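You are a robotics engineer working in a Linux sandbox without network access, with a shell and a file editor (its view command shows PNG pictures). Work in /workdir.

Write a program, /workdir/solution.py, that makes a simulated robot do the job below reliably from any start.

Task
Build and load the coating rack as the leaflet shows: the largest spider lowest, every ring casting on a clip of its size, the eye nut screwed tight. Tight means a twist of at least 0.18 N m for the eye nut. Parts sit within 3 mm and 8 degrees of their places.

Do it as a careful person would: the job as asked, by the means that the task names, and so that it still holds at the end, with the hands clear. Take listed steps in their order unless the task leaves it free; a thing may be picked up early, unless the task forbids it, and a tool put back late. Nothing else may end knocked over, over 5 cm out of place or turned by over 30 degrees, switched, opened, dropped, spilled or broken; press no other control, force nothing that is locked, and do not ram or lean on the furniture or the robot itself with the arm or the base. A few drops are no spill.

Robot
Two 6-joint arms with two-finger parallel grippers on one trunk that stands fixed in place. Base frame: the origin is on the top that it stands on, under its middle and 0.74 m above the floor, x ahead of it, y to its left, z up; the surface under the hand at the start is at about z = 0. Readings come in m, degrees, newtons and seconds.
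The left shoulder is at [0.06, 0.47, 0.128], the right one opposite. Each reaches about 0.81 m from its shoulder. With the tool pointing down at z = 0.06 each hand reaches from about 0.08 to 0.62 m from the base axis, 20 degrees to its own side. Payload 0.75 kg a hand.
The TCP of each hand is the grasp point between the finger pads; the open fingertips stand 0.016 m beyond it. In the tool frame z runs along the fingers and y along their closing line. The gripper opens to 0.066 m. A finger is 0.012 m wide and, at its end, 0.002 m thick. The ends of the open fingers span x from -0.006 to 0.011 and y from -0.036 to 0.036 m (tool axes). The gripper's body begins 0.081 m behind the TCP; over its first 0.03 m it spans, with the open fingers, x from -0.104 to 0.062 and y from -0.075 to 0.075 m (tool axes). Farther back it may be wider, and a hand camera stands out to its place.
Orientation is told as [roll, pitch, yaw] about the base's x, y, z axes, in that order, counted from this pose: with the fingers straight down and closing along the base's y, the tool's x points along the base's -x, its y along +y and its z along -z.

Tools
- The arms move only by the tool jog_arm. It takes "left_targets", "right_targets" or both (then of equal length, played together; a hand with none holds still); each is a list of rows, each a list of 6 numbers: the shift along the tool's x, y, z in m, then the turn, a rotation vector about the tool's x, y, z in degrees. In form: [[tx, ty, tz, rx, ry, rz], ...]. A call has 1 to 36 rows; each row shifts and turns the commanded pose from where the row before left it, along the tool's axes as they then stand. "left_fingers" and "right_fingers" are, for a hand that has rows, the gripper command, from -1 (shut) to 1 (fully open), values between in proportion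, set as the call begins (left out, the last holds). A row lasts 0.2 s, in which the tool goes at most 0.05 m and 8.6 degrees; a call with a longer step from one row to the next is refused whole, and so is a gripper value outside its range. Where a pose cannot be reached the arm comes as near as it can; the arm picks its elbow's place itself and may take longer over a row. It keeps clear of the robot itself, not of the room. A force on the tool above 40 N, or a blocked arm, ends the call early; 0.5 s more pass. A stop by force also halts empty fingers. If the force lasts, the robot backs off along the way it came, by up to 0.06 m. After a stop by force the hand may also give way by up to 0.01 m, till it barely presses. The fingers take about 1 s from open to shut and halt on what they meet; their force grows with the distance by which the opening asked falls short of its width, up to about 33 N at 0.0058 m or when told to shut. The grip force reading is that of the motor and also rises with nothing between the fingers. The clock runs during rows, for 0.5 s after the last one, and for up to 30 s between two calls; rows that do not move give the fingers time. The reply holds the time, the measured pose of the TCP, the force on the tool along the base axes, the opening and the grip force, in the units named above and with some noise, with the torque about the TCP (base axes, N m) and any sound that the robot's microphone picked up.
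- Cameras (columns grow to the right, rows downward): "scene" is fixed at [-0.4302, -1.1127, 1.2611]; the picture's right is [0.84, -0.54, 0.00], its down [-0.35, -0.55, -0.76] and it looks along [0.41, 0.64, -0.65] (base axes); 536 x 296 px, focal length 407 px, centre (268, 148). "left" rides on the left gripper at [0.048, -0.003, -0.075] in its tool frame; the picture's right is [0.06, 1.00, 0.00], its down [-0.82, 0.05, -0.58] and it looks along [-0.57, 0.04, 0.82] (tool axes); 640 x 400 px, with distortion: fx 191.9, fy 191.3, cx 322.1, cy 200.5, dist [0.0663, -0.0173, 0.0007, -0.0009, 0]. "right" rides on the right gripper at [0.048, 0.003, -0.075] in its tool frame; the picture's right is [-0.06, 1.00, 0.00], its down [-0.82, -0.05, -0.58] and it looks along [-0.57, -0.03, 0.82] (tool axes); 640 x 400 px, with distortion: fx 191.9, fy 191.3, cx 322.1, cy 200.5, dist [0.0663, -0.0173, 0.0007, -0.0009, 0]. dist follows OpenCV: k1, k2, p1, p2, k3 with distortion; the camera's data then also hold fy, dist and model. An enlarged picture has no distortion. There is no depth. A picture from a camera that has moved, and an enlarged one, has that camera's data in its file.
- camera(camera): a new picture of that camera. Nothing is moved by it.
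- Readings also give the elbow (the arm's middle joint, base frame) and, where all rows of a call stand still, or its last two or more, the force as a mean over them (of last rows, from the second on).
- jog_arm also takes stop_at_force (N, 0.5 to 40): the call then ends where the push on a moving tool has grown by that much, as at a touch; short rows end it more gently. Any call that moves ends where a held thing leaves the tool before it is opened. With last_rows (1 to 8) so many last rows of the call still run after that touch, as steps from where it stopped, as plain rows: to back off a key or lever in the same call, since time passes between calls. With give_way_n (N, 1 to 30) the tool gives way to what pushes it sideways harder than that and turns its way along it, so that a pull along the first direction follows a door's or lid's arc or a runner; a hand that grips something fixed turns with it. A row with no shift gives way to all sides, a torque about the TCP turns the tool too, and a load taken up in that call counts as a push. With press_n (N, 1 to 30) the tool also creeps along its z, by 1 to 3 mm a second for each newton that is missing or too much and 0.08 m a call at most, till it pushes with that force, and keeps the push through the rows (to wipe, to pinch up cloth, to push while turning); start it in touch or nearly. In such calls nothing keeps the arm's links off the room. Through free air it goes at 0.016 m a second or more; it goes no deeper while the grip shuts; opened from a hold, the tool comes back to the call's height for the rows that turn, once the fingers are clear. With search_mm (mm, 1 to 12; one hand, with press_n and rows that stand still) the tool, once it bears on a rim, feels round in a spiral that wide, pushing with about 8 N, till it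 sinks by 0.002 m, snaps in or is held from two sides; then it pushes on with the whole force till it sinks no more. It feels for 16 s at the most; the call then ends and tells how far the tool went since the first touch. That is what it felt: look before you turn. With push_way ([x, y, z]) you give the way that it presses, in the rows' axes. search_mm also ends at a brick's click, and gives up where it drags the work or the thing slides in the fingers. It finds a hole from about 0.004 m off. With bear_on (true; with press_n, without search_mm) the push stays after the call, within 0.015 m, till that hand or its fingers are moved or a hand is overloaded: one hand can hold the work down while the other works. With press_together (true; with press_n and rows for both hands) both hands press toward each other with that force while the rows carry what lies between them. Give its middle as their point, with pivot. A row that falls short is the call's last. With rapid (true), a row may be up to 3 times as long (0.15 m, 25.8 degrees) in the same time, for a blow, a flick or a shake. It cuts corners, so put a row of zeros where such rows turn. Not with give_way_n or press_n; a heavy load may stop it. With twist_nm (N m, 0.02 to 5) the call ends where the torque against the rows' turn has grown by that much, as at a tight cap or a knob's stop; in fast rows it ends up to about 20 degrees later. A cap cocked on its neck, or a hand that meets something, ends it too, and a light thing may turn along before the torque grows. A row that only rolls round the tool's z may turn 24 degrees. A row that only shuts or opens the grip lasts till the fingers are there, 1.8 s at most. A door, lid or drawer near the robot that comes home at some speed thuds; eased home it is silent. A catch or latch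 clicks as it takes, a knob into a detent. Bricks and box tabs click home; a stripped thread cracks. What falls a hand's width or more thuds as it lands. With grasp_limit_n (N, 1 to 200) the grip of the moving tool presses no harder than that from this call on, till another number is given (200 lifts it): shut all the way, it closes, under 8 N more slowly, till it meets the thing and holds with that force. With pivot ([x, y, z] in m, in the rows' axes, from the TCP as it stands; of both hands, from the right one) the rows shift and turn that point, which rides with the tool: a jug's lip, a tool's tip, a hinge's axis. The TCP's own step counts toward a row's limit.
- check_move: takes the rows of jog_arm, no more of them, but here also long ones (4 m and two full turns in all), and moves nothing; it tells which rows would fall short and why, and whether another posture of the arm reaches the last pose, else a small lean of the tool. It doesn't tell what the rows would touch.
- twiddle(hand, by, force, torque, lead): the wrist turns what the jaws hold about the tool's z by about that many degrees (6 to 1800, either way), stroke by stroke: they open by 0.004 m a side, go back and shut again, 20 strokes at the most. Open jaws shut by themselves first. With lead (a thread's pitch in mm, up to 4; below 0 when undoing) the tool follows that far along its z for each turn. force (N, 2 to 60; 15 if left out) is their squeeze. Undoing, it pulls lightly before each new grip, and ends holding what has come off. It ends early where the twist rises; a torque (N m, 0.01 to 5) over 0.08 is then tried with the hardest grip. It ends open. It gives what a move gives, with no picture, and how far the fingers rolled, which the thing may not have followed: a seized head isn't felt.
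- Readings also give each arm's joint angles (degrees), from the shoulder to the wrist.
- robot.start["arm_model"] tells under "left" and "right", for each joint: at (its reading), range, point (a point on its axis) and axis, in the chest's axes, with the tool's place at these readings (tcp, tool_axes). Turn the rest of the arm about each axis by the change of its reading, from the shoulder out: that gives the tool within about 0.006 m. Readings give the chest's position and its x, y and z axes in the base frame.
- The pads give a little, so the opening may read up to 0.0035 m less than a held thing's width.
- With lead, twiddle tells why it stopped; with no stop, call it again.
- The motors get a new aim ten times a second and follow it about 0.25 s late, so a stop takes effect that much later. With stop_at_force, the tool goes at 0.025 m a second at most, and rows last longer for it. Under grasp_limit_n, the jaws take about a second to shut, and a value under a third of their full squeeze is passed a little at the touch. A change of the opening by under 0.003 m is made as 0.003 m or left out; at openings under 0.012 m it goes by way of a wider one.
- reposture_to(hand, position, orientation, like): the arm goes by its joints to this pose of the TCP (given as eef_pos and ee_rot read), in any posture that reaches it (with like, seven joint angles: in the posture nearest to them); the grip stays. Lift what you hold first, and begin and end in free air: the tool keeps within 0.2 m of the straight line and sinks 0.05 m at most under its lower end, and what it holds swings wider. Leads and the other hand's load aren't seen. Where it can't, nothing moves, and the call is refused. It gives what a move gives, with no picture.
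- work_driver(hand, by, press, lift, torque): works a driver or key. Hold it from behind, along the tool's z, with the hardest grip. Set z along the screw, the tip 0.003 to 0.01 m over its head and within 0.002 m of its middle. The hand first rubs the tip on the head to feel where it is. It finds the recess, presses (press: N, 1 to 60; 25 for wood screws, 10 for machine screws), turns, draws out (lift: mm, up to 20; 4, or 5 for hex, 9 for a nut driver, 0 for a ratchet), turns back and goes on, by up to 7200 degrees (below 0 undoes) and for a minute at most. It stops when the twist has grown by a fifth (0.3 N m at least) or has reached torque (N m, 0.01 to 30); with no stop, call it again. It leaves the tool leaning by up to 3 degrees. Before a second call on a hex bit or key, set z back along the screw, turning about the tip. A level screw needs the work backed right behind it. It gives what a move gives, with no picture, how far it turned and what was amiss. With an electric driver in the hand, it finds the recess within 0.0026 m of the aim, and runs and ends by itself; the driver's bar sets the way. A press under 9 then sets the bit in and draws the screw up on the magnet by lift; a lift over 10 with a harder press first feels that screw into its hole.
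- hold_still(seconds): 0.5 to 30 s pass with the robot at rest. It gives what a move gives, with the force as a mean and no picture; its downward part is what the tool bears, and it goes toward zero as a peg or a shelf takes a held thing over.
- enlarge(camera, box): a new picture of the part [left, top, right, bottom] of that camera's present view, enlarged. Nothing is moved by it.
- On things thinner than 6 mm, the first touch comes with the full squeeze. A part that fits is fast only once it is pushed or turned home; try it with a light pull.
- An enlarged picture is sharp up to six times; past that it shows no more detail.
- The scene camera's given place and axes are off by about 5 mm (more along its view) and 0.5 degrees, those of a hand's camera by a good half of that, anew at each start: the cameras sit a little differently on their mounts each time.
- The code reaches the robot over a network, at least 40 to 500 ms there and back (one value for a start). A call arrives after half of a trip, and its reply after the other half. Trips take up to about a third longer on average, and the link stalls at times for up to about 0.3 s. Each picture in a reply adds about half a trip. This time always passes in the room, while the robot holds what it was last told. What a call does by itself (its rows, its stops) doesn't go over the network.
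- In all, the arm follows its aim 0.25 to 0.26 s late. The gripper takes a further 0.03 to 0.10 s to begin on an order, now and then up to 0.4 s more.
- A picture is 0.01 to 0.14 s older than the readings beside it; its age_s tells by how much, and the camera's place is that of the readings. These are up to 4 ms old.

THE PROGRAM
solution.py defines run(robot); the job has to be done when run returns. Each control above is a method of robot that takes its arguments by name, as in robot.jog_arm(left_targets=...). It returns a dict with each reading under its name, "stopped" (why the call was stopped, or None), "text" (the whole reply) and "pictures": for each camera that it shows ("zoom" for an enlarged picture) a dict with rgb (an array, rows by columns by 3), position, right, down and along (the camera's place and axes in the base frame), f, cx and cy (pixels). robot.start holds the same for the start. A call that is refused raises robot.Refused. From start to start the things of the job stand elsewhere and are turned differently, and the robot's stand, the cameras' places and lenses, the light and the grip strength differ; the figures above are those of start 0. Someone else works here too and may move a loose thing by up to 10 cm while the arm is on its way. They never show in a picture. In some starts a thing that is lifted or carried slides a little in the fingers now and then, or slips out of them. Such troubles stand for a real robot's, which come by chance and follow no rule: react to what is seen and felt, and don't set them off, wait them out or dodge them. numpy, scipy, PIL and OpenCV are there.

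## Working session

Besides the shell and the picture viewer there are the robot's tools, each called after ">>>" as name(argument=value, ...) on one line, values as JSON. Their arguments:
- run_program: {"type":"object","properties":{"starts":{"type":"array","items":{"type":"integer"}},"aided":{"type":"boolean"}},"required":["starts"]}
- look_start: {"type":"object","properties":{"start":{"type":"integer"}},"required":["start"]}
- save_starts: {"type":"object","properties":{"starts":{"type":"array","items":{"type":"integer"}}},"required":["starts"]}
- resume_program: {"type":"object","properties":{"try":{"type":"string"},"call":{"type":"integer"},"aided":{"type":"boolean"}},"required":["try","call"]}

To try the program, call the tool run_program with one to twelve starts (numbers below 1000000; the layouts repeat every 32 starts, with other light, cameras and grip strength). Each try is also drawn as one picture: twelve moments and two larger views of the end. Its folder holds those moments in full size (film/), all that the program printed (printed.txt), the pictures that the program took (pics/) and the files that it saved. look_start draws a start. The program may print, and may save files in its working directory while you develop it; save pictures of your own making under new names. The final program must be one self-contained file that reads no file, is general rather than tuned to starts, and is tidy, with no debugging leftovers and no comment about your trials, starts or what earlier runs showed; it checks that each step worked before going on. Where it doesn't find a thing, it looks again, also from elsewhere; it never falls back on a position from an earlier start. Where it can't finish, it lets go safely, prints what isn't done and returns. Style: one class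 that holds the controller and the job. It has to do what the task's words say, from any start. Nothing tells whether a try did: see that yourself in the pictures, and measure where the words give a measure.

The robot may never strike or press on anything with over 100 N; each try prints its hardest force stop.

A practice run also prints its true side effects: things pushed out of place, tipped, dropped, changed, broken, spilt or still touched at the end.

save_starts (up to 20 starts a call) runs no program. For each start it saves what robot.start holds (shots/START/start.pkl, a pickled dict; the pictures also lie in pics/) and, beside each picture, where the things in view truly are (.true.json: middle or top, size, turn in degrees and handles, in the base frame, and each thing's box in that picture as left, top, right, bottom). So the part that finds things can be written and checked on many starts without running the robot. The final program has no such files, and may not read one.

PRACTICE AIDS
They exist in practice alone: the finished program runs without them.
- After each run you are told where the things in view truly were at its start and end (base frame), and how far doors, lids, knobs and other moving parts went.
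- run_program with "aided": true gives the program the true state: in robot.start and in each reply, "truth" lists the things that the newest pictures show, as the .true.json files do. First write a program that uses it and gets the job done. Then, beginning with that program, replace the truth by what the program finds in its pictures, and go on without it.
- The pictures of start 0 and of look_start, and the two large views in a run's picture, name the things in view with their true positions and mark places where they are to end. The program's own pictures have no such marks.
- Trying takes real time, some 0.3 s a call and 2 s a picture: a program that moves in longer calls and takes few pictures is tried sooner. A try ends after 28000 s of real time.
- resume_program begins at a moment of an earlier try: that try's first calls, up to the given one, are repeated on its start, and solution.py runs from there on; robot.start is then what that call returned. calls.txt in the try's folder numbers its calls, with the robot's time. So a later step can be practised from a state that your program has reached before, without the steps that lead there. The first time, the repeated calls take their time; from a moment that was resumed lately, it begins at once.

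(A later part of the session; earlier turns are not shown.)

```bash
cd /workdir; sed -n 1400,1800p solution.py
```

```text
    def locate(self, hand, thing):
        """Measures a loose thing from close by. If it lies elsewhere, the move needs a new plan."""
        ring, spread = thing.kind in RINGS, ON_TABLE if thing.kind in NUTS else RESTING
        picture = self.close_up(hand, thing, .009)
        pose = self.sight(hand, thing, spread, picture=picture, share=.85 if ring else .62)
        if pose is None:
            pose = self.sight(hand, thing, spread, .03, .3, share=.85 if ring else .75)
        if pose is None and ring:
            share, fallen = self.identify_fallen(picture, (thing.kind,), thing)
            pose = fallen.pose if share > .66 else None
        if pose is None:
            self.forget(thing)
            raise RuntimeError(f'the {thing.kind} is not where it was')
        before, thing.pose = thing.pose, pose
        if apart(before, pose) > .015:
            raise RuntimeError(f'the {thing.kind} lies a little off')

    def rack_mark(self):
        """What shows the rack's place best from above: its top spider, or else its stand."""
        spiders = [thing for thing in self.all_of(*SPIDERS) if thing.fitted]
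        return max(spiders, key=lambda spider: spider.pose[2, 3], default=self.stand)

    def move_rack(self, mark, seen):
        """Shifts the whole rack to where its mark is seen."""
        place = carried(seen, (STUD_TOP if mark is self.stand else .01) * Z)
        yaw = yaw_of(seen @ inv(mark.pose)) * (mark is not self.stand)
        yaw -= np.clip(yaw, -SPIDER_PLAY, SPIDER_PLAY)
        move = flat(*place[:2], yaw) @ shift(*-self.stand.pose[:2, 3])
        for thing in self.things:
            if thing.fitted or thing is self.stand:
                thing.pose = move @ thing.pose

    def find_rack(self, hand):
        """Looks for the rack from high above, and brings the hand back to its place over it."""
        mark, over = self.rack_mark(), inv(self.stand.pose) @ self.tool(hand)
        for side in (0, .1, -.1):
            self.overlook(hand, self.stand.pose[:2, 3] + (0, side))
            seen = self.sight(hand, mark, LOOSELY, .12, np.pi, share=.52)
            if seen is not None:
                self.move_rack(mark, self.sight_among(hand, mark, [seen], seen))
                self.travel(hand, self.stand.pose @ over)
                return
        raise RuntimeError('could not find the rack')

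    def track_rack(self, hand, points=None):
        """Measures the rack's mark, or its part round these points, as this hand sees it now."""
        mark = self.rack_mark()
        for last in (False, True):
            view = mark.shape.edges[:, :3] if points is None else points
            picture = self.photograph(hand, carried(mark.pose, view), .008 if points is None else .02)
            seen = self.sight(hand, mark, ON_POST, .003, .06, picture)
            if seen is not None:
                self.move_rack(mark, seen)
                return seen
            if not last:
                self.find_rack(hand)
        return mark.pose

    def confirm(self, hand, thing, seen, others):
        """Makes sure that a thing which was let go sits on its seat, if need be from better places.
        If not, it counts as loose again, at whichever of the other poses it is seen."""
        if self.sits_at(seen, thing.pose):
            return
        astray = None
        for pose in self.best_views(hand, thing):
            self.travel(hand, pose)
            seen = self.sight_among(hand, thing, others)
            if self.sits_at(seen, thing.pose):
                return
            astray = seen if astray is None else astray
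        if astray is None:
            self.forget(thing)
            raise RuntimeError(f'the {thing.kind} is not in its place')
        thing.pose = astray
        raise RuntimeError(f'the {thing.kind} does not sit right')

    @staticmethod
    def sits_at(seen, seat):
        """Whether a measured pose is the seat's, as far as the camera can tell."""
        if seen is None:
            return False
        off = inv(seat) @ seen
        return norm(off[:2, 3]) < 4 * MM and abs(off[2, 3]) < 5 * MM and off[2, 2] > np.cos(10 * DEG)

    # ------------------------------------------------------------ picking and placing

    def pick(self, hand, thing, grasp):
        self.park(OTHER[hand])
        self.set_fingers(hand, grasp.opening)
        self.travel(hand, shift(z=HOVER) @ self.tool_on(thing.pose, grasp))
        for height in (.012, 0):
            self.locate(hand, thing)
            goal = shift(z=height) @ self.tool_on(thing.pose, grasp)
            if room_around(hand, shift(z=-height) @ goal, self.opening(hand), self.obstacles(thing)) < -2 * MM:
                raise RuntimeError(f'the {thing.kind} needs another grasp')
            self.glide(hand, goal)
            self.settle(hand, goal, 1.5 * MM if height else .6 * MM)
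            if self.bearing(hand) and self.tool(hand)[2, 3] > goal[2, 3] + 3 * MM:
                raise RuntimeError(f'the fingers do not get down round the {thing.kind}')
        if thing.kind == 'lying nut':
            # Its eye is safe in the pads only if the fingertips touch the table.
            self.glide(hand, shift(z=-2.5 * MM) @ goal)
        self.set_fingers(hand, 0)
        centred = shift(y=(inv(goal) @ self.tool(hand))[1, 3]) @ inv(self.tool(hand)) @ thing.pose
        self.held[hand], thing.grip, thing.grasp = thing, centred, grasp
        self.rise(hand, HOVER)
        self.check_grip(hand)

    def check_held(self, hand):
        if self.opening(hand) < self.held[hand].grasp.width / 2:
            raise RuntimeError(f'the {self.held[hand].kind} is not in the fingers')

    def check_grip(self, hand):
        """Measures how the held thing lies in the fingers now, unless they hide it or it mirrors them."""
        self.check_held(hand)
        thing = self.held[hand]
        if thing.kind == 'nut' or thing.kind in STOOD_UP:
            return
        pose = self.sight(hand, thing, IN_FINGERS, .004)
        if pose is None:
            slips = [shift(*PAD + slide * Z) @ turn(Y, swing * DEG) @ shift(*-PAD)
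                     for slide in (-.003, 0, .003, .006) for swing in range(-30, 31, 10)]
            pose = self.sight_among(hand, thing, [self.tool(hand) @ slip @ thing.grip for slip in slips])
        if pose is None:
            raise RuntimeError(f'the {thing.kind} has shifted in the fingers')
        thing.grip = inv(self.tool(hand)) @ pose

    def carry(self, hand, pose):
        self.travel(hand, pose @ inv(self.held[hand].grip))
        self.check_grip(hand)

    def bring(self, hand, pose, within=None):
        """Takes the held thing straight to this pose; False if something holds it up."""
        thing = self.held[hand]
        goal = pose @ inv(thing.grip)
        if self.glide(hand, goal) and within:
            self.settle(hand, goal, within)
        self.check_held(hand)
        short = self.pose_of(thing)[2, 3] - pose[2, 3]
        return short + self.reply[hand + '_wrist_force'][2] * .25 * MM < 5 * MM

    def release(self, hand, pose, height):
        """Lets go of the thing, which comes to rest at this pose, and lifts the hand off it."""
        thing = self.held[hand]
        thing.pose, self.held[hand] = pose, None
        self.set_fingers(hand, thing.grasp.opening)
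        self.rise(hand, height)

    def set_down(self, hand, spot):
        thing = self.held[hand]
        self.carry(hand, shift(z=HOVER) @ spot)
        tips = carried(spot @ inv(thing.grip), FINGERTIP_CORNERS)[:, 2].min()
        low = shift(z=max(.5 * MM, MM - tips)) @ spot
        self.bring(hand, shift(z=7 * MM) @ low, 1.5 * MM)
        self.bring(hand, low)
        if thing.kind in STOOD_UP and spot[2, 2] > .5:
            thing.kind, spot = STOOD_UP[thing.kind], spot @ inv(NEARLY_UPRIGHT)
            thing.shape = SHAPES[thing.kind]
        self.release(hand, spot, HOVER)

    def over_post(self, hand, goal):
        """Takes the held thing over the stud. Returns how the rack is seen to have moved since the plan."""
        self.carry(hand, shift(z=goal.height) @ goal.pose)
        before = self.stand.pose
        self.track_rack(hand)
        return self.stand.pose @ inv(before)

    def put_on_post(self, hand, goal):
        thing, height, move = self.held[hand], goal.pose[2, 3], self.over_post(hand, goal)
        self.bring(hand, shift(z=STUD_TOP + .004 - height) @ move @ goal.pose, .5 * MM)
        levels = np.r_[STUD_TOP - .006, STUD_TOP - .016, np.arange(POST_TOP - .005, 0, -.018)]
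        for level in np.r_[levels[levels > height + .004], height]:
            pose = shift(z=level - height) @ move @ goal.pose
            if not any(self.bring(hand, pose @ wiggle) for wiggle in WIGGLES):
                raise RuntimeError(f'the {thing.kind} does not go down the post')
        self.release(hand, move @ goal.seat, goal.height)
        stuck = [shift(z=height) @ thing.pose for height in np.arange(0, POST_TOP + .005 - thing.pose[2, 3], .004)]
        self.confirm(hand, thing, self.sight(hand, thing, ON_POST, 0), stuck)

    def press_nut(self, hand, pose):
        """Presses the held nut down toward this pose, and returns the height that it gets to."""
        self.bring(hand, shift(z=-5 * MM) @ pose)
        return self.pose_of(self.held[hand])[2, 3]

    def put_on_stud(self, hand, goal):
        """Feels the stud's end with the nut's rim, and lets go only when the nut has sunk well below that."""
        nut, seat = self.held[hand], self.over_post(hand, goal) @ goal.seat
        above, aside = shift(z=STUD_TOP + .004 - THREAD_START), shift(y=5 * MM)
        self.bring(hand, above @ seat @ aside, MM)
        stud_end = self.press_nut(hand, seat @ aside)
        self.bring(hand, above @ seat @ aside)
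        self.bring(hand, above @ seat, .5 * MM)
        if not any(self.press_nut(hand, seat @ offset) < stud_end - 5 * MM for offset in SPIRAL):
            raise RuntimeError('the eye nut does not go onto its stud')
        self.rise(hand, 0)
        self.release(hand, seat, nut.shape.height)

    def put_on_clip(self, hand, spider, arm):
        ring = self.held[hand]
        self.carry(hand, shift(z=OVER_CLIP) @ self.clip_seat(spider, arm))
        ends = carried(turn(Z, arm * np.pi / 2), np.outer((0, spider.shape.radius), X))
        seat = self.clip_seat(spider, arm, self.track_rack(hand, ends))
        self.bring(hand, shift(z=.016) @ seat, .8 * MM)
        if not self.bring(hand, shift(z=1.5 * MM) @ seat, .8 * MM):
            raise RuntimeError(f'the {ring.kind} does not go over its clip')
        self.release(hand, seat, OVER_CLIP)
        perched = [seat @ shift(z=height) @ turn(axis, tilt * DEG) for height in (0, .005, .01, .014)
                   for axis in (X, Y) for tilt in (-30, -15, 0, 15, 30)]
        self.confirm(hand, ring, self.sight(hand, ring, ON_POST), perched)

    def put_away(self, hand):
        """Frees the hand: lifts it off the rack and sets what it still holds on a bare spot."""
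        tool = self.tool(hand)
        self.rise(hand, max(.02, ENTRY + .03 - tool[2, 3]) if apart(tool, self.stand.pose) < .05 else .03)
        thing = self.held[hand]
        if thing is None:
            return
        if self.opening(hand) < 2 * MM:
            self.release(hand, self.pose_of(thing), HOVER)
            self.forget(thing)
            return
        balls = self.obstacles()
        spot = min((spot.pose for spot in self.free_spots(thing.shape, balls, 150)), key=lambda spot:
                   self.strain(hand, spot @ inv(thing.grip), HOVER, thing.grasp.opening, balls))
        self.travel(hand, shift(z=1.5 * HOVER) @ spot @ inv(thing.grip))
        self.glide(hand, shift(z=3 * MM) @ spot @ inv(thing.grip), stop_at_force=10)
        self.release(hand, spot, HOVER)

    # ------------------------------------------------------------ screwing

    @staticmethod
    def wrist_angle(hand, pose):
        """The last joint's angle, counted clockwise as seen from above."""
        return SENSE[hand] * solve_joints(hand, pose)[5]

    def over_eye(self, hand, nut, angle):
        """The tool's pose on the nut's axis, with the wrist at this angle."""
        pose = shift(*nut.pose[:3, 3]) @ ON_EYE
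        return pose @ turn(Z, angle - self.wrist_angle(hand, pose))

    def roll(self, hand, angle, push):
        """Turns the wrist; the hand gives way sideways and tends to this downward push. Returns the twist felt."""
        give = np.clip(.3 * (self.reply[hand + '_wrist_force'] - push * Z), -2, 2) * MM
        poses = [shift(*share * give) @ self.aim[hand] @ turn(Z, share * angle)
                 for share in np.linspace(0, 1, int(angle / (7 * DEG)) + 2)[1:]]
        self.drive(hand, [solve_joints(hand, pose) for pose in poses], rest=2)
        return self.reply[hand + '_torque'][2]

    def stroke(self, hand, running, step):
        """One clockwise stroke; True if the nut is tight then. Once it resists, the steps are small and
        the hand bears down harder, so that the stand doesn't turn along.
        running: the twists felt so far while it ran freely."""
        felt = [0.0] * 7
        while np.median(felt[-7:]) < TIGHT and len(felt) < 65:
            left = WRIST_RANGE - self.wrist_angle(hand, self.reading(hand))
            if left < 3 * DEG:
                break
            angle, push = (2 * DEG, 15) if max(felt[-2:]) > .35 * TIGHT else (step, 9)
            twist = self.roll(hand, min(left, angle), push)
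            felt.append(twist - np.median(running or [twist]))
            if felt[-1] < .35 * TIGHT:
                running.append(twist)
        self.rise(hand, 0)
        return np.median(felt[-7:]) >= TIGHT

    def grip_eye(self, hand, nut, angle):
        """Rolls the open hand back to this wrist angle, grips the eye by its flats and bears down on it.
        The rack is measured before and after that half turn, so that the camera's errors cancel."""
        before = self.track_rack(hand)
        for part in np.linspace(self.wrist_angle(hand, self.tool(hand)), angle, 3):
            self.glide(hand, self.over_eye(hand, nut, part), pace=1)
        after = self.track_rack(hand)
        if apart(before, after) < .008:
            self.move_rack(self.rack_mark(), shift(*(before - after)[:3, 3] / 2) @ after)
        self.settle(hand, self.over_eye(hand, nut, angle), .7 * MM, 5)
        self.set_fingers(hand, 0)
        if self.opening(hand) < 2.5 * MM:
            self.forget(nut)
            raise RuntimeError('the eye nut is not on its stud')
        self.rise(hand, -5 * MM)

    def grip_angle(self, hand, nut):
        """The wrist's angle at which the fingers meet the eye's flats with the longest way to turn."""
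        return (self.wrist_angle(hand, nut.pose @ ON_EYE) + WRIST_RANGE) % np.pi - WRIST_RANGE

    def screw_down(self, hand, nut):
        """Runs the nut down in half turns until it is tight."""
        self.park(OTHER[hand])
        self.set_fingers(hand, FULL_OPENING)
        self.travel(hand, self.over_eye(hand, nut, min(self.grip_angle(hand, nut) + np.pi, WRIST_RANGE)))
        running = []
        for _ in range(16):
            angle, way_left = self.grip_angle(hand, nut), nut.pose[2, 3] - self.stack_height()
            try:
                self.grip_eye(hand, nut, angle)
                tight = self.stroke(hand, running, (20 if way_left > 1.6 * PITCH else 8) * DEG)
                turned = self.wrist_angle(hand, self.tool(hand)) - angle
            finally:
                self.set_fingers(hand, FULL_OPENING)
            nut.pose = nut.pose @ flat(0, 0, -turned, -min(way_left, PITCH * turned / (2 * np.pi)))
            if tight and nut.pose[2, 3] > (THREAD_START + self.stack_height()) / 2:
                raise RuntimeError('the eye nut jams before it is down')
            if tight:
                return
        raise RuntimeError('the eye nut does not get tight')

    # ------------------------------------------------------------ the job

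    def loose(self, kinds):
        return [thing for thing in self.all_of(*kinds) if not thing.fitted]

    def install(self, kinds, seats, fit_in):
        """Brings one loose thing of these kinds to one of the seats(), and returns it."""
        self.failed_ways = []
        for _ in range(14):
            self.take_stock(kinds)
            way = self.next_move(kinds, seats())
            if way is None:
                print(f'Looking again: no hand can bring the {kinds[0]} from where it was seen.')
                self.forget(self.loose(kinds)[0])
                continue
            try:
                self.pick(way.hand, way.thing, way.grasp)
                if way.goal.seat is None:
                    self.set_down(way.hand, way.goal.pose)
                    continue
                fit_in(way.hand, way.goal)
                way.thing.fitted = True
                return way.thing
            except RuntimeError as trouble:
                print(f'Trying again: {trouble}.')
                self.failed_ways.append(way)
                self.persist(self.put_away, way.hand)
        raise RuntimeError(f'the {kinds[0]} would not go to its place')

    def stack_height(self):
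        return FLANGE_TOP + sum(thing.shape.height for thing in self.things
                                if thing.fitted and thing.kind not in RINGS + NUTS)

    def stack(self, *kinds):
        return self.install(kinds, lambda: self.post_seats(kinds[0], self.stack_height()), self.put_on_post)

    def load(self, spider, arm):
        def seats():
            seat = self.clip_seat(spider, arm)
            return [self.goal(seat, OVER_CLIP, seat=seat)]

        self.install((spider.kind.replace('spider', 'ring'),), seats,
                     lambda hand, _: self.put_on_clip(hand, spider, arm))

    def fasten(self):
        if not any(nut.fitted for nut in self.all_of('nut')):
            self.install(NUTS, lambda: self.post_seats('nut', THREAD_START), self.put_on_stud)
        self.screw_down(self.nearer_hand(), self.all_of('nut')[0])
        self.nut_tight = True

    def build(self):
        self.survey()
        for size in SIZES:
            self.stack(*SPACERS)
            spider = self.stack(size + ' spider')
            for arm in range(4):
                self.load(spider, arm)
        self.stack(*COLLARS)
        self.persist(self.fasten)

    def not_done(self):
        parts = {'spacer': 3, 'collar': 1, **dict.fromkeys(SPIDERS, 1), **dict.fromkeys(RINGS, 4)}
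        missing = {kind: number - sum(thing.fitted for thing in self.all_of(kind)) for kind, number in parts.items()}
        return ([f'{number} x {kind} not fitted' for kind, number in missing.items() if number]
                + ['eye nut not tight'] * (not self.nut_tight))

    def run(self):
        try:
            self.build()
        except (RuntimeError, ValueError, self.robot.Refused) as trouble:
            print(f'Stopping: {trouble}.')
        for hand in HANDS:
            try:
                if self.held[hand]:
                    self.persist(self.put_away, hand)
                self.set_fingers(hand, FULL_OPENING)
                self.park(hand)
            except (RuntimeError, ValueError, self.robot.Refused) as trouble:
                print(f'Could not clear the {hand} hand: {trouble}.')
        left = self.not_done()
        print('Not done: ' + ', '.join(left) + '.' if left else 'The rack is built and loaded, its eye nut tight.')


def run(robot):
    RackBuilder(robot).run()
```

```bash
cd /workdir; python3 - <<'P'
import ast,re,collections
src=open('solution.py').read()
t=ast.parse(src)
print('max line',max(len(l) for l in src.splitlines()), 'lines',len(src.splitlines()))
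names=collections.Counter()
for n in ast.walk(t):
    if isinstance(n,ast.Name): names[n.id]+=1
    if isinstance(n,ast.Attribute): names[n.attr]+=1
defs=[]
for n in ast.walk(t):
    if isinstance(n,(ast.FunctionDef,ast.ClassDef)): 
        if names[n.name]==0: print('unused def',n.name)
for n in t.body:
    if isinstance(n,ast.Assign):
        for m in ast.walk(n.targets[0]):
            if isinstance(m,ast.Name) and names[m.id]<2: print('unused const',m.id)
    if isinstance(n,(ast.Import,ast.ImportFrom)):
        for a in n.names:
            k=a.asname or a.name
            if names[k]==0: print('unused import',k)
for f in ast.walk(t):
    if isinstance(f,ast.FunctionDef):
        loads={m.id for m in ast.walk(f) if isinstance(m,ast.Name) and isinstance(m.ctx,ast.Load)}
        stores={m.id for m in ast.walk(f) if isinstance(m,ast.Name) and isinstance(m.ctx,ast.Store)}|{a.arg for a in f.args.args}
        u=stores-loads-{'_','self'}
        if u: print(f.name,u)
print([n.name for n in ast.walk(t) if isinstance(n,ast.ClassDef)])
for w in ('truth','open(','pickle','debug','start 0','trial','imwrite'): print(w, w in src)
P
grep -n "print(" solution.py
```

```text
max line 117 lines 1791
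unused def __init__
['RackBuilder']
truth False
open( False
pickle False
debug False
start 0 False
trial False
imwrite False
1176:                print(f'Trying again: {trouble}.')
1396:                print(f'While looking: {trouble}.')
1719:                print(f'Looking again: no hand can bring the {kinds[0]} from where it was seen.')
1731:                print(f'Trying again: {trouble}.')
1777:            print(f'Stopping: {trouble}.')
1785:                print(f'Could not clear the {hand} hand: {trouble}.')
1787:        print('Not done: ' + ', '.join(left) + '.' if left else 'The rack is built and loaded, its eye nut tight.')
```

>>> run_program(starts=[318,319,320,321,322,323,324,325,326,327,328,329], aided=false)

```text
start 318: the program ran to its end; ended at 1516 s after 842 calls; force stops 0; side effects: none; picture: runs/060_start318/film.png
truly, at the start (base frame, m): spacer middle [0.417, -0.193, 0.008], turned -86.0 degrees; large spider middle [0.285, -0.075, 0.01], turned -45.0 degrees; large ring casting middle [0.213, 0.571, 0.023], turned 14.0 degrees; large ring casting middle [0.228, 0.507, 0.023], turned 14.0 degrees; large ring casting middle [0.244, 0.442, 0.023], turned 14.0 degrees; large ring casting middle [0.26, 0.378, 0.023], turned 14.0 degrees; spacer middle [0.429, -0.357, 0.008], turned 12.0 degrees; medium spider middle [0.208, -0.274, 0.01], turned -64.0 degrees; medium ring casting middle [0.288, 0.589, 0.023], turned 14.0 degrees; medium ring casting middle [0.304, 0.525, 0.023], turned 14.0 degrees; medium ring casting middle [0.32, 0.461, 0.023], turned 14.0 degrees; medium ring casting middle [0.335, 0.397, 0.023], turned 14.0 degrees; spacer middle [0.372, -0.358, 0.008], turned -164.0 degrees; small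 spider middle [0.445, -0.055, 0.01], turned -45.0 degrees; small ring casting middle [0.354, 0.605, 0.023], turned 14.0 degrees; small ring casting middle [0.37, 0.541, 0.023], turned 14.0 degrees
truly, at the end (base frame, m): spacer middle [0.31, 0.16, 0.098], turned 32.0 degrees; large spider middle [0.31, 0.16, 0.044], turned 1.0 degrees; large ring casting middle [0.386, 0.162, 0.039], turned -1.0 degrees; large ring casting middle [0.307, 0.234, 0.039], turned 90.0 degrees; large ring casting middle [0.235, 0.157, 0.039], turned -180.0 degrees; large ring casting middle [0.312, 0.085, 0.039], turned -89.0 degrees; spacer middle [0.31, 0.16, 0.062], turned -177.0 degrees; medium spider middle [0.31, 0.16, 0.08], turned 44.0 degrees; medium ring casting middle [0.266, 0.116, 0.075], turned -136.0 degrees; medium ring casting middle [0.354, 0.117, 0.075], turned -46.0 degrees; medium ring casting middle [0.353, 0.204, 0.075], turned 43.0 degrees; medium ring casting middle [0.266, 0.203, 0.075], turned 134.0 degrees; spacer middle [0.311, 0.16, 0.026], turned 160.0 degrees; small spider middle [0.31, 0.16, 0.116], turned -93.0 degrees; small ring casting middle [0.309, 0.109, 0.111], turned -93.0 degrees; small ring casting middle [0.361, 0.158, 0.111], turned -4.0 degrees
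The rack is built and loaded, its eye nut tight.

start 319: the program ran to its end; ended at 1661 s after 875 calls; force stops 0; side effects: none; picture: runs/060_start319/film.png
truly, at the start (base frame, m): spacer middle [0.467, -0.047, 0.008], turned -80.0 degrees; large spider middle [0.285, -0.075, 0.01], turned -45.0 degrees; large ring casting middle [0.265, 0.533, 0.023], turned 6.0 degrees; large ring casting middle [0.273, 0.468, 0.023], turned 6.0 degrees; large ring casting middle [0.28, 0.402, 0.023], turned 6.0 degrees; large ring casting middle [0.287, 0.336, 0.023], turned 6.0 degrees; spacer middle [0.39, -0.247, 0.008], turned -93.0 degrees; medium spider middle [0.196, -0.276, 0.01], turned -55.0 degrees; medium ring casting middle [0.343, 0.542, 0.023], turned 6.0 degrees; medium ring casting middle [0.35, 0.476, 0.023], turned 6.0 degrees; medium ring casting middle [0.357, 0.41, 0.023], turned 6.0 degrees; medium ring casting middle [0.365, 0.345, 0.023], turned 6.0 degrees; spacer middle [0.405, -0.293, 0.008], turned -156.0 degrees; small spider middle [0.587, -0.071, 0.01], turned -67.0 degrees; small ring casting middle [0.411, 0.549, 0.023], turned 6.0 degrees; small ring casting middle [0.418, 0.483, 0.023], turned 6.0 degrees
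truly, at the end (base frame, m): large spider middle [0.311, 0.159, 0.044], turned -1.0 degrees; large ring casting middle [0.386, 0.16, 0.039], turned -1.0 degrees; large ring casting middle [0.31, 0.235, 0.039], turned 89.0 degrees; large ring casting middle [0.236, 0.159, 0.039], turned 179.0 degrees; large ring casting middle [0.311, 0.084, 0.039], turned -91.0 degrees; spacer middle [0.31, 0.16, 0.062], turned 12.0 degrees; medium spider middle [0.311, 0.16, 0.08], turned -137.0 degrees; medium ring casting middle [0.354, 0.115, 0.075], turned -48.0 degrees; medium ring casting middle [0.356, 0.203, 0.075], turned 43.0 degrees; medium ring casting middle [0.266, 0.116, 0.075], turned -138.0 degrees; medium ring casting middle [0.267, 0.204, 0.075], turned 133.0 degrees; spacer middle [0.311, 0.16, 0.098], turned 51.0 degrees; small spider middle [0.311, 0.159, 0.116], turned -4.0 degrees; small ring casting middle [0.26, 0.162, 0.111], turned 175.0 degrees; small ring casting middle [0.309, 0.109, 0.111], turned -94.0 degrees; small ring casting middle [0.313, 0.21, 0.111], turned 86.0 degrees
Trying again: the spacer is not where it was.
The rack is built and loaded, its eye nut tight.

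start 320: the program ran to its end; ended at 1939 s after 895 calls; force stops 0; side effects: none; picture: runs/060_start320/film.png
truly, at the start (base frame, m): spacer middle [0.45, -0.172, 0.008], turned -62.0 degrees; large spider middle [0.22, -0.088, 0.01], turned -36.0 degrees; large ring casting middle [0.206, 0.498, 0.023], turned 5.0 degrees; large ring casting middle [0.212, 0.432, 0.023], turned 5.0 degrees; large ring casting middle [0.218, 0.366, 0.023], turned 5.0 degrees; large ring casting middle [0.224, 0.3, 0.023], turned 5.0 degrees; spacer middle [0.423, -0.246, 0.008], turned 50.0 degrees; medium spider middle [0.198, -0.274, 0.01], turned -69.0 degrees; medium ring casting middle [0.284, 0.504, 0.023], turned 5.0 degrees; medium ring casting middle [0.29, 0.439, 0.023], turned 5.0 degrees; medium ring casting middle [0.295, 0.373, 0.023], turned 5.0 degrees; medium ring casting middle [0.301, 0.307, 0.023], turned 5.0 degrees; spacer middle [0.435, -0.303, 0.008], turned -62.0 degrees; small spider middle [0.405, -0.039, 0.01], turned -24.0 degrees; small ring casting middle [0.351, 0.51, 0.023], turned 5.0 degrees; small ring casting middle [0.357, 0.445, 0.023], turned 5.0 degrees
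truly, at the end (base frame, m): spacer middle [0.311, 0.159, 0.098], turned -4.0 degrees; large spider middle [0.31, 0.159, 0.044], turned 89.0 degrees; large ring casting middle [0.236, 0.158, 0.039], turned 179.0 degrees; large ring casting middle [0.31, 0.085, 0.039], turned -91.0 degrees; large ring casting middle [0.385, 0.159, 0.039], turned -2.0 degrees; large ring casting middle [0.31, 0.234, 0.039], turned 89.0 degrees; spacer middle [0.31, 0.16, 0.062], turned 167.0 degrees; medium spider middle [0.31, 0.159, 0.08], turned 44.0 degrees; medium ring casting middle [0.266, 0.115, 0.075], turned -138.0 degrees; medium ring casting middle [0.355, 0.115, 0.075], turned -46.0 degrees; medium ring casting middle [0.354, 0.203, 0.075], turned 43.0 degrees; medium ring casting middle [0.266, 0.203, 0.075], turned 134.0 degrees; spacer middle [0.311, 0.159, 0.026], turned 21.0 degrees; small spider middle [0.311, 0.159, 0.116], turned -3.0 degrees; small ring casting middle [0.26, 0.16, 0.111], turned 178.0 degrees; small ring casting middle [0.309, 0.109, 0.111], turned -94.0 degrees
The rack is built and loaded, its eye nut tight.

start 321: the program ran to its end; ended at 1339 s after 777 calls; force stops 0; side effects: none; picture: runs/060_start321/film.png
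truly, at the start (base frame, m): large spider middle [0.285, -0.175, 0.01], turned -45.0 degrees; large ring casting middle [0.21, 0.464, 0.023], turned 5.0 degrees; large ring casting middle [0.215, 0.398, 0.023], turned 5.0 degrees; large ring casting middle [0.221, 0.332, 0.023], turned 5.0 degrees; large ring casting middle [0.227, 0.266, 0.023], turned 5.0 degrees; spacer middle [0.426, -0.416, 0.008], turned 50.0 degrees; medium spider middle [0.267, -0.35, 0.01], turned -48.0 degrees; medium ring casting middle [0.287, 0.47, 0.023], turned 5.0 degrees; medium ring casting middle [0.293, 0.405, 0.023], turned 5.0 degrees; medium ring casting middle [0.299, 0.339, 0.023], turned 5.0 degrees; medium ring casting middle [0.305, 0.273, 0.023], turned 5.0 degrees; spacer middle [0.49, -0.434, 0.008], turned 146.0 degrees; small spider middle [0.445, -0.155, 0.01], turned -45.0 degrees; small ring casting middle [0.355, 0.476, 0.023], turned 5.0 degrees; small ring casting middle [0.361, 0.41, 0.023], turned 5.0 degrees; small ring casting middle [0.367, 0.345, 0.023], turned 5.0 degrees
truly, at the end (base frame, m): spacer middle [0.31, 0.06, 0.098], turned -21.0 degrees; large spider middle [0.311, 0.059, 0.044], turned 88.0 degrees; large ring casting middle [0.386, 0.059, 0.039], turned -2.0 degrees; large ring casting middle [0.311, 0.134, 0.039], turned 88.0 degrees; large ring casting middle [0.31, -0.015, 0.039], turned -92.0 degrees; large ring casting middle [0.236, 0.06, 0.039], turned 178.0 degrees; spacer middle [0.311, 0.059, 0.026], turned -29.0 degrees; medium spider middle [0.31, 0.059, 0.08], turned 133.0 degrees; medium ring casting middle [0.354, 0.103, 0.075], turned 42.0 degrees; medium ring casting middle [0.267, 0.104, 0.075], turned 132.0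 degrees; medium ring casting middle [0.354, 0.015, 0.075], turned -47.0 degrees; medium ring casting middle [0.265, 0.016, 0.075], turned -138.0 degrees; spacer middle [0.31, 0.059, 0.062], turned 81.0 degrees; small spider middle [0.31, 0.059, 0.116], turned -5.0 degrees; small ring casting middle [0.314, 0.109, 0.111], turned 86.0 degrees; small ring casting middle [0.26, 0.063, 0.111], turned 173.0 degrees
The rack is built and loaded, its eye nut tight.

start 322: the program ran to its end; ended at 1899 s after 919 calls; force stops 0; side effects: none; picture: runs/060_start322/film.png
truly, at the start (base frame, m): spacer middle [0.437, -0.401, 0.008], turned -100.0 degrees; large spider middle [0.285, -0.275, 0.01], turned -45.0 degrees; large ring casting middle [0.15, 0.213, 0.023], turned 31.0 degrees; large ring casting middle [0.184, 0.156, 0.023], turned 31.0 degrees; large ring casting middle [0.218, 0.099, 0.023], turned 31.0 degrees; spacer middle [0.465, -0.447, 0.008], turned -64.0 degrees; medium spider middle [0.26, -0.487, 0.01], turned -59.0 degrees; medium ring casting middle [0.217, 0.253, 0.023], turned 31.0 degrees; medium ring casting middle [0.251, 0.196, 0.023], turned 31.0 degrees; medium ring casting middle [0.285, 0.139, 0.023], turned 31.0 degrees; spacer middle [0.427, -0.547, 0.008], turned -128.0 degrees; small spider middle [0.444, -0.255, 0.01], turned -45.0 degrees; small ring casting middle [0.241, 0.344, 0.023], turned 31.0 degrees; small ring casting middle [0.275, 0.287, 0.023], turned 31.0 degrees; small ring casting middle [0.31, 0.231, 0.023], turned 31.0 degrees; small ring casting middle [0.344, 0.174, 0.023], turned 31.0 degrees
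truly, at the end (base frame, m): spacer middle [0.31, -0.039, 0.062], turned -162.0 degrees; large spider middle [0.31, -0.039, 0.044], turned 89.0 degrees; large ring casting middle [0.385, -0.038, 0.039], turned -1.0 degrees; large ring casting middle [0.311, -0.114, 0.039], turned -91.0 degrees; large ring casting middle [0.235, -0.039, 0.039], turned 178.0 degrees; large ring casting middle [0.31, 0.036, 0.039], turned 89.0 degrees; spacer middle [0.31, -0.039, 0.098], turned 84.0 degrees; medium spider middle [0.311, -0.039, 0.08], turned 133.0 degrees; medium ring casting middle [0.267, 0.005, 0.075], turned 133.0 degrees; medium ring casting middle [0.354, 0.005, 0.075], turned 43.0 degrees; medium ring casting middle [0.354, -0.083, 0.075], turned -47.0 degrees; medium ring casting middle [0.267, -0.082, 0.075], turned -137.0 degrees; spacer middle [0.31, -0.04, 0.026], turned -82.0 degrees; small spider middle [0.31, -0.039, 0.116], turned -3.0 degrees; small ring casting middle [0.361, -0.04, 0.111], turned -3.0 degrees; small ring casting middle [0.261, -0.037, 0.111], turned 176.0 degrees
Trying again: the small ring does not go over its clip.
Trying again: the fingers do not get down round the lying nut.
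Trying again: the fingers do not get down round the lying nut.
The rack is built and loaded, its eye nut tight.

start 323: the program ran to its end; ended at 1376 s after 750 calls; force stops 0; side effects: none; picture: runs/060_start323/film.png
truly, at the start (base frame, m): spacer middle [0.473, -0.285, 0.008], turned -92.0 degrees; large spider middle [0.285, -0.175, 0.01], turned -45.0 degrees; large ring casting middle [0.231, 0.406, 0.023], turned 11.0 degrees; large ring casting middle [0.244, 0.342, 0.023], turned 11.0 degrees; large ring casting middle [0.257, 0.277, 0.023], turned 11.0 degrees; large ring casting middle [0.27, 0.212, 0.023], turned 11.0 degrees; spacer middle [0.462, -0.329, 0.008], turned 169.0 degrees; medium spider middle [0.27, -0.345, 0.01], turned -45.0 degrees; medium ring casting middle [0.308, 0.421, 0.023], turned 11.0 degrees; medium ring casting middle [0.321, 0.357, 0.023], turned 11.0 degrees; medium ring casting middle [0.334, 0.292, 0.023], turned 11.0 degrees; medium ring casting middle [0.347, 0.227, 0.023], turned 11.0 degrees; spacer middle [0.445, -0.414, 0.008], turned 60.0 degrees; small spider middle [0.445, -0.155, 0.01], turned -45.0 degrees; small ring casting middle [0.375, 0.435, 0.023], turned 11.0 degrees; small ring casting middle [0.388, 0.37, 0.023], turned 11.0 degrees
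truly, at the end (base frame, m): spacer middle [0.31, 0.06, 0.098], turned -154.0 degrees; large spider middle [0.31, 0.06, 0.044], turned 90.0 degrees; large ring casting middle [0.384, 0.061, 0.039], turned 0.0 degrees; large ring casting middle [0.308, 0.135, 0.039], turned 89.0 degrees; large ring casting middle [0.311, -0.015, 0.039], turned -90.0 degrees; large ring casting middle [0.235, 0.058, 0.039], turned 179.0 degrees; spacer middle [0.309, 0.06, 0.062], turned 112.0 degrees; medium spider middle [0.31, 0.06, 0.08], turned -138.0 degrees; medium ring casting middle [0.355, 0.103, 0.075], turned 42.0 degrees; medium ring casting middle [0.267, 0.105, 0.075], turned 132.0 degrees; medium ring casting middle [0.353, 0.015, 0.075], turned -47.0 degrees; medium ring casting middle [0.265, 0.018, 0.075], turned -137.0 degrees; spacer middle [0.31, 0.06, 0.026], turned -12.0 degrees; small spider middle [0.31, 0.06, 0.116], turned -4.0 degrees; small ring casting middle [0.26, 0.062, 0.111], turned 177.0 degrees; small ring casting middle [0.308, 0.01, 0.111], turned -94.0 degrees
The rack is built and loaded, its eye nut tight.

start 324: the program ran to its end; ended at 1756 s after 917 calls; force stops 0; side effects: none; picture: runs/060_start324/film.png
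truly, at the start (base frame, m): spacer middle [0.437, -0.488, 0.008], turned -90.0 degrees; large spider middle [0.285, -0.375, 0.01], turned -45.0 degrees; large ring casting middle [0.132, 0.214, 0.023], turned 28.0 degrees; large ring casting middle [0.163, 0.156, 0.023], turned 28.0 degrees; large ring casting middle [0.193, 0.097, 0.023], turned 28.0 degrees; large ring casting middle [0.224, 0.039, 0.023], turned 28.0 degrees; spacer middle [0.439, -0.538, 0.008], turned -79.0 degrees; medium spider middle [0.27, -0.545, 0.01], turned -45.0 degrees; medium ring casting middle [0.201, 0.25, 0.023], turned 28.0 degrees; medium ring casting middle [0.232, 0.192, 0.023], turned 28.0 degrees; medium ring casting middle [0.263, 0.133, 0.023], turned 28.0 degrees; medium ring casting middle [0.293, 0.075, 0.023], turned 28.0 degrees; spacer middle [0.472, -0.61, 0.008], turned 11.0 degrees; small spider middle [0.475, -0.352, 0.01], turned -43.0 degrees; small ring casting middle [0.292, 0.223, 0.023], turned 28.0 degrees; small ring casting middle [0.323, 0.165, 0.023], turned 28.0 degrees
truly, at the end (base frame, m): spacer middle [0.31, -0.141, 0.098], turned -159.0 degrees; large spider middle [0.31, -0.14, 0.044], turned 89.0 degrees; large ring casting middle [0.309, -0.065, 0.039], turned 89.0 degrees; large ring casting middle [0.31, -0.215, 0.039], turned -91.0 degrees; large ring casting middle [0.385, -0.14, 0.039], turned -1.0 degrees; large ring casting middle [0.234, -0.141, 0.039], turned 180.0 degrees; spacer middle [0.31, -0.139, 0.062], turned -178.0 degrees; medium spider middle [0.31, -0.14, 0.08], turned 133.0 degrees; medium ring casting middle [0.355, -0.096, 0.075], turned 43.0 degrees; medium ring casting middle [0.352, -0.185, 0.075],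 turned -47.0 degrees; medium ring casting middle [0.267, -0.095, 0.075], turned 132.0 degrees; medium ring casting middle [0.266, -0.183, 0.075], turned -137.0 degrees; spacer middle [0.309, -0.14, 0.026], turned -164.0 degrees; small spider middle [0.31, -0.14, 0.116], turned -4.0 degrees; small ring casting middle [0.308, -0.189, 0.111], turned -93.0 degrees; small ring casting middle [0.312, -0.09, 0.111], turned 86.0 degrees
Trying again: the left arm was stopped on its way.
Trying again: the right arm was stopped on its way.
The rack is built and loaded, its eye nut tight.

start 325: the program ran to its end; ended at 1858 s after 850 calls; force stops 0; side effects: none; picture: runs/060_start325/film.png
truly, at the start (base frame, m): spacer middle [0.438, -0.493, 0.008], turned 179.0 degrees; large spider middle [0.285, -0.275, 0.01], turned -45.0 degrees; large ring casting middle [0.174, 0.282, 0.023], turned 13.0 degrees; large ring casting middle [0.189, 0.218, 0.023], turned 13.0 degrees; large ring casting middle [0.204, 0.154, 0.023], turned 13.0 degrees; large ring casting middle [0.219, 0.09, 0.023], turned 13.0 degrees; spacer middle [0.464, -0.376, 0.008], turned -87.0 degrees; medium spider middle [0.27, -0.445, 0.01], turned -45.0 degrees; medium ring casting middle [0.25, 0.3, 0.023], turned 13.0 degrees; medium ring casting middle [0.265, 0.236, 0.023], turned 13.0 degrees; medium ring casting middle [0.28, 0.172, 0.023], turned 13.0 degrees; medium ring casting middle [0.295, 0.107, 0.023], turned 13.0 degrees; spacer middle [0.453, -0.55, 0.008], turned 163.0 degrees; small spider middle [0.521, -0.242, 0.01], turned -38.0 degrees; small ring casting middle [0.316, 0.315, 0.023], turned 13.0 degrees; small ring casting middle [0.331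, 0.251, 0.023], turned 13.0 degrees
truly, at the end (base frame, m): spacer middle [0.31, -0.04, 0.062], turned -58.0 degrees; large spider middle [0.31, -0.039, 0.044], turned 179.0 degrees; large ring casting middle [0.311, 0.036, 0.039], turned 88.0 degrees; large ring casting middle [0.235, -0.04, 0.039], turned 178.0 degrees; large ring casting middle [0.385, -0.039, 0.039], turned -2.0 degrees; large ring casting middle [0.311, -0.114, 0.039], turned -91.0 degrees; spacer middle [0.311, -0.04, 0.026], turned -30.0 degrees; medium spider middle [0.31, -0.039, 0.08], turned -137.0 degrees; medium ring casting middle [0.266, -0.082, 0.075], turned -138.0 degrees; medium ring casting middle [0.267, 0.005, 0.075], turned 130.0 degrees; medium ring casting middle [0.355, 0.004, 0.075], turned 43.0 degrees; medium ring casting middle [0.353, -0.084, 0.075], turned -47.0 degrees; spacer middle [0.31, -0.039, 0.098], turned -20.0 degrees; small spider middle [0.31, -0.039, 0.116], turned -5.0 degrees; small ring casting middle [0.26, -0.037, 0.111], turned 176.0 degrees; small ring casting middle [0.307, -0.089, 0.111], turned -94.0 degrees
Trying again: the spacer is not where it was.
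The rack is built and loaded, its eye nut tight.

start 326: the program ran to its end; ended at 1747 s after 848 calls; force stops 0; side effects: none; picture: runs/060_start326/film.png
truly, at the start (base frame, m): spacer middle [0.395, -0.397, 0.008], turned -75.0 degrees; large spider middle [0.277, -0.281, 0.01], turned -52.0 degrees; large ring casting middle [0.221, 0.367, 0.023], turned -25.0 degrees; large ring casting middle [0.193, 0.307, 0.023], turned -25.0 degrees; large ring casting middle [0.165, 0.247, 0.023], turned -25.0 degrees; large ring casting middle [0.136, 0.188, 0.023], turned -25.0 degrees; spacer middle [0.478, -0.553, 0.008], turned -178.0 degrees; medium spider middle [0.254, -0.553, 0.01], turned -109.0 degrees; medium ring casting middle [0.292, 0.333, 0.023], turned -25.0 degrees; medium ring casting middle [0.263, 0.273, 0.023], turned -25.0 degrees; medium ring casting middle [0.235, 0.214, 0.023], turned -25.0 degrees; medium ring casting middle [0.207, 0.154, 0.023], turned -25.0 degrees; spacer middle [0.577, -0.384, 0.008], turned -19.0 degrees; small spider middle [0.445, -0.255, 0.01], turned -45.0 degrees; small ring casting middle [0.353, 0.304, 0.023], turned -25.0 degrees; small ring casting middle [0.325, 0.244, 0.023], turned -25.0 degrees
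truly, at the end (base frame, m): spacer middle [0.31, -0.039, 0.026], turned -171.0 degrees; large spider middle [0.31, -0.039, 0.044], turned 179.0 degrees; large ring casting middle [0.31, 0.036, 0.039], turned 88.0 degrees; large ring casting middle [0.235, -0.038, 0.039], turned 179.0 degrees; large ring casting middle [0.385, -0.039, 0.039], turned -2.0 degrees; large ring casting middle [0.31, -0.113, 0.039], turned -92.0 degrees; spacer middle [0.31, -0.039, 0.062], turned -21.0 degrees; medium spider middle [0.31, -0.039, 0.08], turned 133.0 degrees; medium ring casting middle [0.268, 0.006, 0.075], turned 132.0 degrees; medium ring casting middle [0.353, -0.084, 0.075], turned -47.0 degrees; medium ring casting middle [0.355, 0.004, 0.075], turned 42.0 degrees; medium ring casting middle [0.266, -0.083, 0.075], turned -138.0 degrees; spacer middle [0.31, -0.039, 0.098], turned 38.0 degrees; small spider middle [0.31, -0.039, 0.116], turned -4.0 degrees; small ring casting middle [0.313, 0.011, 0.111], turned 86.0 degrees; small ring casting middle [0.26, -0.036, 0.111], turned 174.0 degrees
The rack is built and loaded, its eye nut tight.

start 327: the program ran to its end; ended at 1686 s after 832 calls; force stops 0; side effects: none; picture: runs/060_start327/film.png
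truly, at the start (base frame, m): spacer middle [0.411, -0.5, 0.008], turned -77.0 degrees; large spider middle [0.285, -0.375, 0.01], turned -45.0 degrees; large ring casting middle [0.128, 0.227, 0.023], turned -3.0 degrees; large ring casting middle [0.124, 0.161, 0.023], turned -3.0 degrees; large ring casting middle [0.121, 0.096, 0.023], turned -3.0 degrees; large ring casting middle [0.117, 0.03, 0.023], turned -3.0 degrees; spacer middle [0.466, -0.587, 0.008], turned -82.0 degrees; medium spider middle [0.241, -0.528, 0.01], turned -52.0 degrees; medium ring casting middle [0.206, 0.223, 0.023], turned -3.0 degrees; medium ring casting middle [0.202, 0.157, 0.023], turned -3.0 degrees; medium ring casting middle [0.198, 0.091, 0.023], turned -3.0 degrees; medium ring casting middle [0.195, 0.025, 0.023], turned -3.0 degrees; spacer middle [0.439, -0.629, 0.008], turned -95.0 degrees; small spider middle [0.445, -0.355, 0.01], turned -45.0 degrees; small ring casting middle [0.274, 0.218, 0.023], turned -3.0 degrees; small ring casting middle [0.27, 0.153, 0.023], turned -3.0 degrees
truly, at the end (base frame, m): spacer middle [0.31, -0.14, 0.098], turned 134.0 degrees; large spider middle [0.31, -0.139, 0.044], turned 89.0 degrees; large ring casting middle [0.309, -0.065, 0.039], turned 88.0 degrees; large ring casting middle [0.385, -0.139, 0.039], turned -1.0 degrees; large ring casting middle [0.311, -0.215, 0.039], turned -91.0 degrees; large ring casting middle [0.235, -0.14, 0.039], turned 179.0 degrees; spacer middle [0.31, -0.14, 0.062], turned 178.0 degrees; medium spider middle [0.31, -0.14, 0.08], turned 133.0 degrees; medium ring casting middle [0.355, -0.097, 0.075], turned 43.0 degrees; medium ring casting middle [0.267, -0.095, 0.075], turned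 132.0 degrees; medium ring casting middle [0.354, -0.184, 0.075], turned -47.0 degrees; medium ring casting middle [0.266, -0.183, 0.075], turned -137.0 degrees; spacer middle [0.31, -0.139, 0.026], turned -25.0 degrees; small spider middle [0.31, -0.139, 0.116], turned 87.0 degrees; small ring casting middle [0.309, -0.189, 0.111], turned -93.0 degrees; small ring casting middle [0.36, -0.14, 0.111], turned -4.0 degrees
The rack is built and loaded, its eye nut tight.

start 328: the program ran to its end; ended at 1687 s after 905 calls; force stops 0; side effects: none; picture: runs/060_start328/film.png
truly, at the start (base frame, m): spacer middle [0.579, -0.157, 0.008], turned -27.0 degrees; large spider middle [0.285, -0.075, 0.01], turned -45.0 degrees; large ring casting middle [0.217, 0.588, 0.023], turned 0.0 degrees; large ring casting middle [0.218, 0.522, 0.023], turned 0.0 degrees; large ring casting middle [0.218, 0.456, 0.023], turned 0.0 degrees; large ring casting middle [0.218, 0.39, 0.023], turned 0.0 degrees; spacer middle [0.333, -0.424, 0.008], turned -164.0 degrees; medium spider middle [0.23, -0.271, 0.01], turned -49.0 degrees; medium ring casting middle [0.295, 0.588, 0.023], turned 0.0 degrees; medium ring casting middle [0.296, 0.522, 0.023], turned 0.0 degrees; medium ring casting middle [0.296, 0.456, 0.023], turned 0.0 degrees; medium ring casting middle [0.296, 0.39, 0.023], turned 0.0 degrees; spacer middle [0.479, -0.312, 0.008], turned -78.0 degrees; small spider middle [0.445, -0.055, 0.01], turned -45.0 degrees; small ring casting middle [0.363, 0.588, 0.023], turned 0.0 degrees; small ring casting middle [0.364, 0.522, 0.023], turned 0.0 degrees
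truly, at the end (base frame, m): spacer middle [0.31, 0.159, 0.098], turned 148.0 degrees; large spider middle [0.311, 0.159, 0.044], turned 89.0 degrees; large ring casting middle [0.235, 0.159, 0.039], turned 179.0 degrees; large ring casting middle [0.311, 0.084, 0.039], turned -91.0 degrees; large ring casting middle [0.386, 0.159, 0.039], turned -2.0 degrees; large ring casting middle [0.31, 0.234, 0.039], turned 89.0 degrees; spacer middle [0.31, 0.159, 0.062], turned -74.0 degrees; medium spider middle [0.311, 0.159, 0.08], turned -47.0 degrees; medium ring casting middle [0.355, 0.202, 0.075], turned 42.0 degrees; medium ring casting middle [0.266, 0.116, 0.075], turned -138.0 degrees; medium ring casting middle [0.354, 0.114, 0.075], turned -47.0 degrees; medium ring casting middle [0.267, 0.204, 0.075], turned 133.0 degrees; spacer middle [0.31, 0.159, 0.026], turned 105.0 degrees; small spider middle [0.311, 0.159, 0.116], turned -4.0 degrees; small ring casting middle [0.361, 0.157, 0.111], turned -4.0 degrees; small ring casting middle [0.312, 0.21, 0.111], turned 86.0 degrees
Trying again: the large spider is not where it was.
Trying again: the large spider does not go down the post.
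The rack is built and loaded, its eye nut tight.

start 329: the program ran to its end; ended at 1493 s after 812 calls; force stops 0; side effects: none; picture: runs/060_start329/film.png
truly, at the start (base frame, m): spacer middle [0.487, -0.295, 0.008], turned -115.0 degrees; large spider middle [0.285, -0.175, 0.01], turned -45.0 degrees; large ring casting middle [0.303, 0.463, 0.023], turned -18.0 degrees; large ring casting middle [0.282, 0.401, 0.023], turned -18.0 degrees; large ring casting middle [0.262, 0.338, 0.023], turned -18.0 degrees; large ring casting middle [0.241, 0.275, 0.023], turned -18.0 degrees; spacer middle [0.395, -0.333, 0.008], turned -90.0 degrees; medium spider middle [0.245, -0.368, 0.01], turned -42.0 degrees; medium ring casting middle [0.377, 0.439, 0.023], turned -18.0 degrees; medium ring casting middle [0.356, 0.376, 0.023], turned -18.0 degrees; medium ring casting middle [0.336, 0.314, 0.023], turned -18.0 degrees; medium ring casting middle [0.315, 0.251, 0.023], turned -18.0 degrees; spacer middle [0.366, -0.526, 0.008], turned 66.0 degrees; small spider middle [0.445, -0.155, 0.01], turned -45.0 degrees; small ring casting middle [0.441, 0.418, 0.023], turned -18.0 degrees; small ring casting middle [0.421, 0.355, 0.023], turned -18.0 degrees
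truly, at the end (base frame, m): spacer middle [0.311, 0.059, 0.062], turned 117.0 degrees; large spider middle [0.311, 0.06, 0.044], turned 89.0 degrees; large ring casting middle [0.235, 0.059, 0.039], turned 179.0 degrees; large ring casting middle [0.312, -0.016, 0.039], turned -91.0 degrees; large ring casting middle [0.386, 0.06, 0.039], turned -2.0 degrees; large ring casting middle [0.31, 0.134, 0.039], turned 88.0 degrees; spacer middle [0.311, 0.06, 0.098], turned 4.0 degrees; medium spider middle [0.311, 0.059, 0.08], turned 132.0 degrees; medium ring casting middle [0.266, 0.016, 0.075], turned -138.0 degrees; medium ring casting middle [0.354, 0.014, 0.075], turned -47.0 degrees; medium ring casting middle [0.355, 0.102, 0.075], turned 42.0 degrees; medium ring casting middle [0.268, 0.104, 0.075], turned 133.0 degrees; spacer middle [0.311, 0.059, 0.026], turned 10.0 degrees; small spider middle [0.311, 0.059, 0.116], turned -4.0 degrees; small ring casting middle [0.361, 0.058, 0.111], turned -4.0 degrees; small ring casting middle [0.309, 0.01, 0.111], turned -94.0 degrees
Trying again: the spacer is not where it was.
The rack is built and loaded, its eye nut tight.
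```

```bash
cd /workdir/dev; cat mp.py; ls ../runs/060_start324 ../runs/060_start324/film; R=""; for s in 318 319 320 321 322 323; do R="$R 060_start$s:-1"; done; python mp.py 3 1 $R; cp ../view/a.png ../view/f1.png;  R=""; for s in 324 325 326 327 328 329; do R="$R 060_start$s:-1"; done; python mp.py 3 1 $R; cp ../view/a.png ../view/f2.png
```

```text
"""mp.py cols scale run:n,n ... : plain montage of a run's own pictures"""
import sys, glob, cv2, numpy as np
cols, sc, ims = int(sys.argv[1]), float(sys.argv[2]), []
for arg in sys.argv[3:]:
    run, spec = arg.split(':')
    files = sorted(glob.glob(f'/workdir/runs/{run}/pics/*.png'), key=lambda f: int(f.split('/')[-1].split('_')[0]))
    for n in spec.split(','):
        f = files[int(n)] if int(n) < 0 else [f for f in files if int(f.split('/')[-1].split('_')[0]) == int(n)][0]
        im = cv2.imread(f)
        im = cv2.copyMakeBorder(im, 0, max(0, 400 - im.shape[0]), 0, max(0, 640 - im.shape[1]), 0)[:400, :640]
        im = cv2.resize(im, None, fx=sc, fy=sc, interpolation=cv2.INTER_AREA if sc < 1 else cv2.INTER_CUBIC)
        cv2.putText(im, run.split('start')[-1] + ':' + f.split('/')[-1][:-4], (4, 14), 0, .5, (255, 0, 255), 1)
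        ims.append(im)
while len(ims) % cols: ims.append(ims[0] * 0)
cv2.imwrite('/workdir/view/a.png', np.vstack([np.hstack(ims[i:i + cols]) for i in range(0, len(ims), cols)]))
../runs/060_start324:
calls.txt
film
film.png
pics
printed.txt
solution.py

../runs/060_start324/film:
00_0s.png
01_43s.png
02_103s.png
03_164s.png
04_278s.png
05_392s.png
06_613s.png
07_849s.png
08_1046s.png
09_1223s.png
10_1508s.png
11_1756s.png
```

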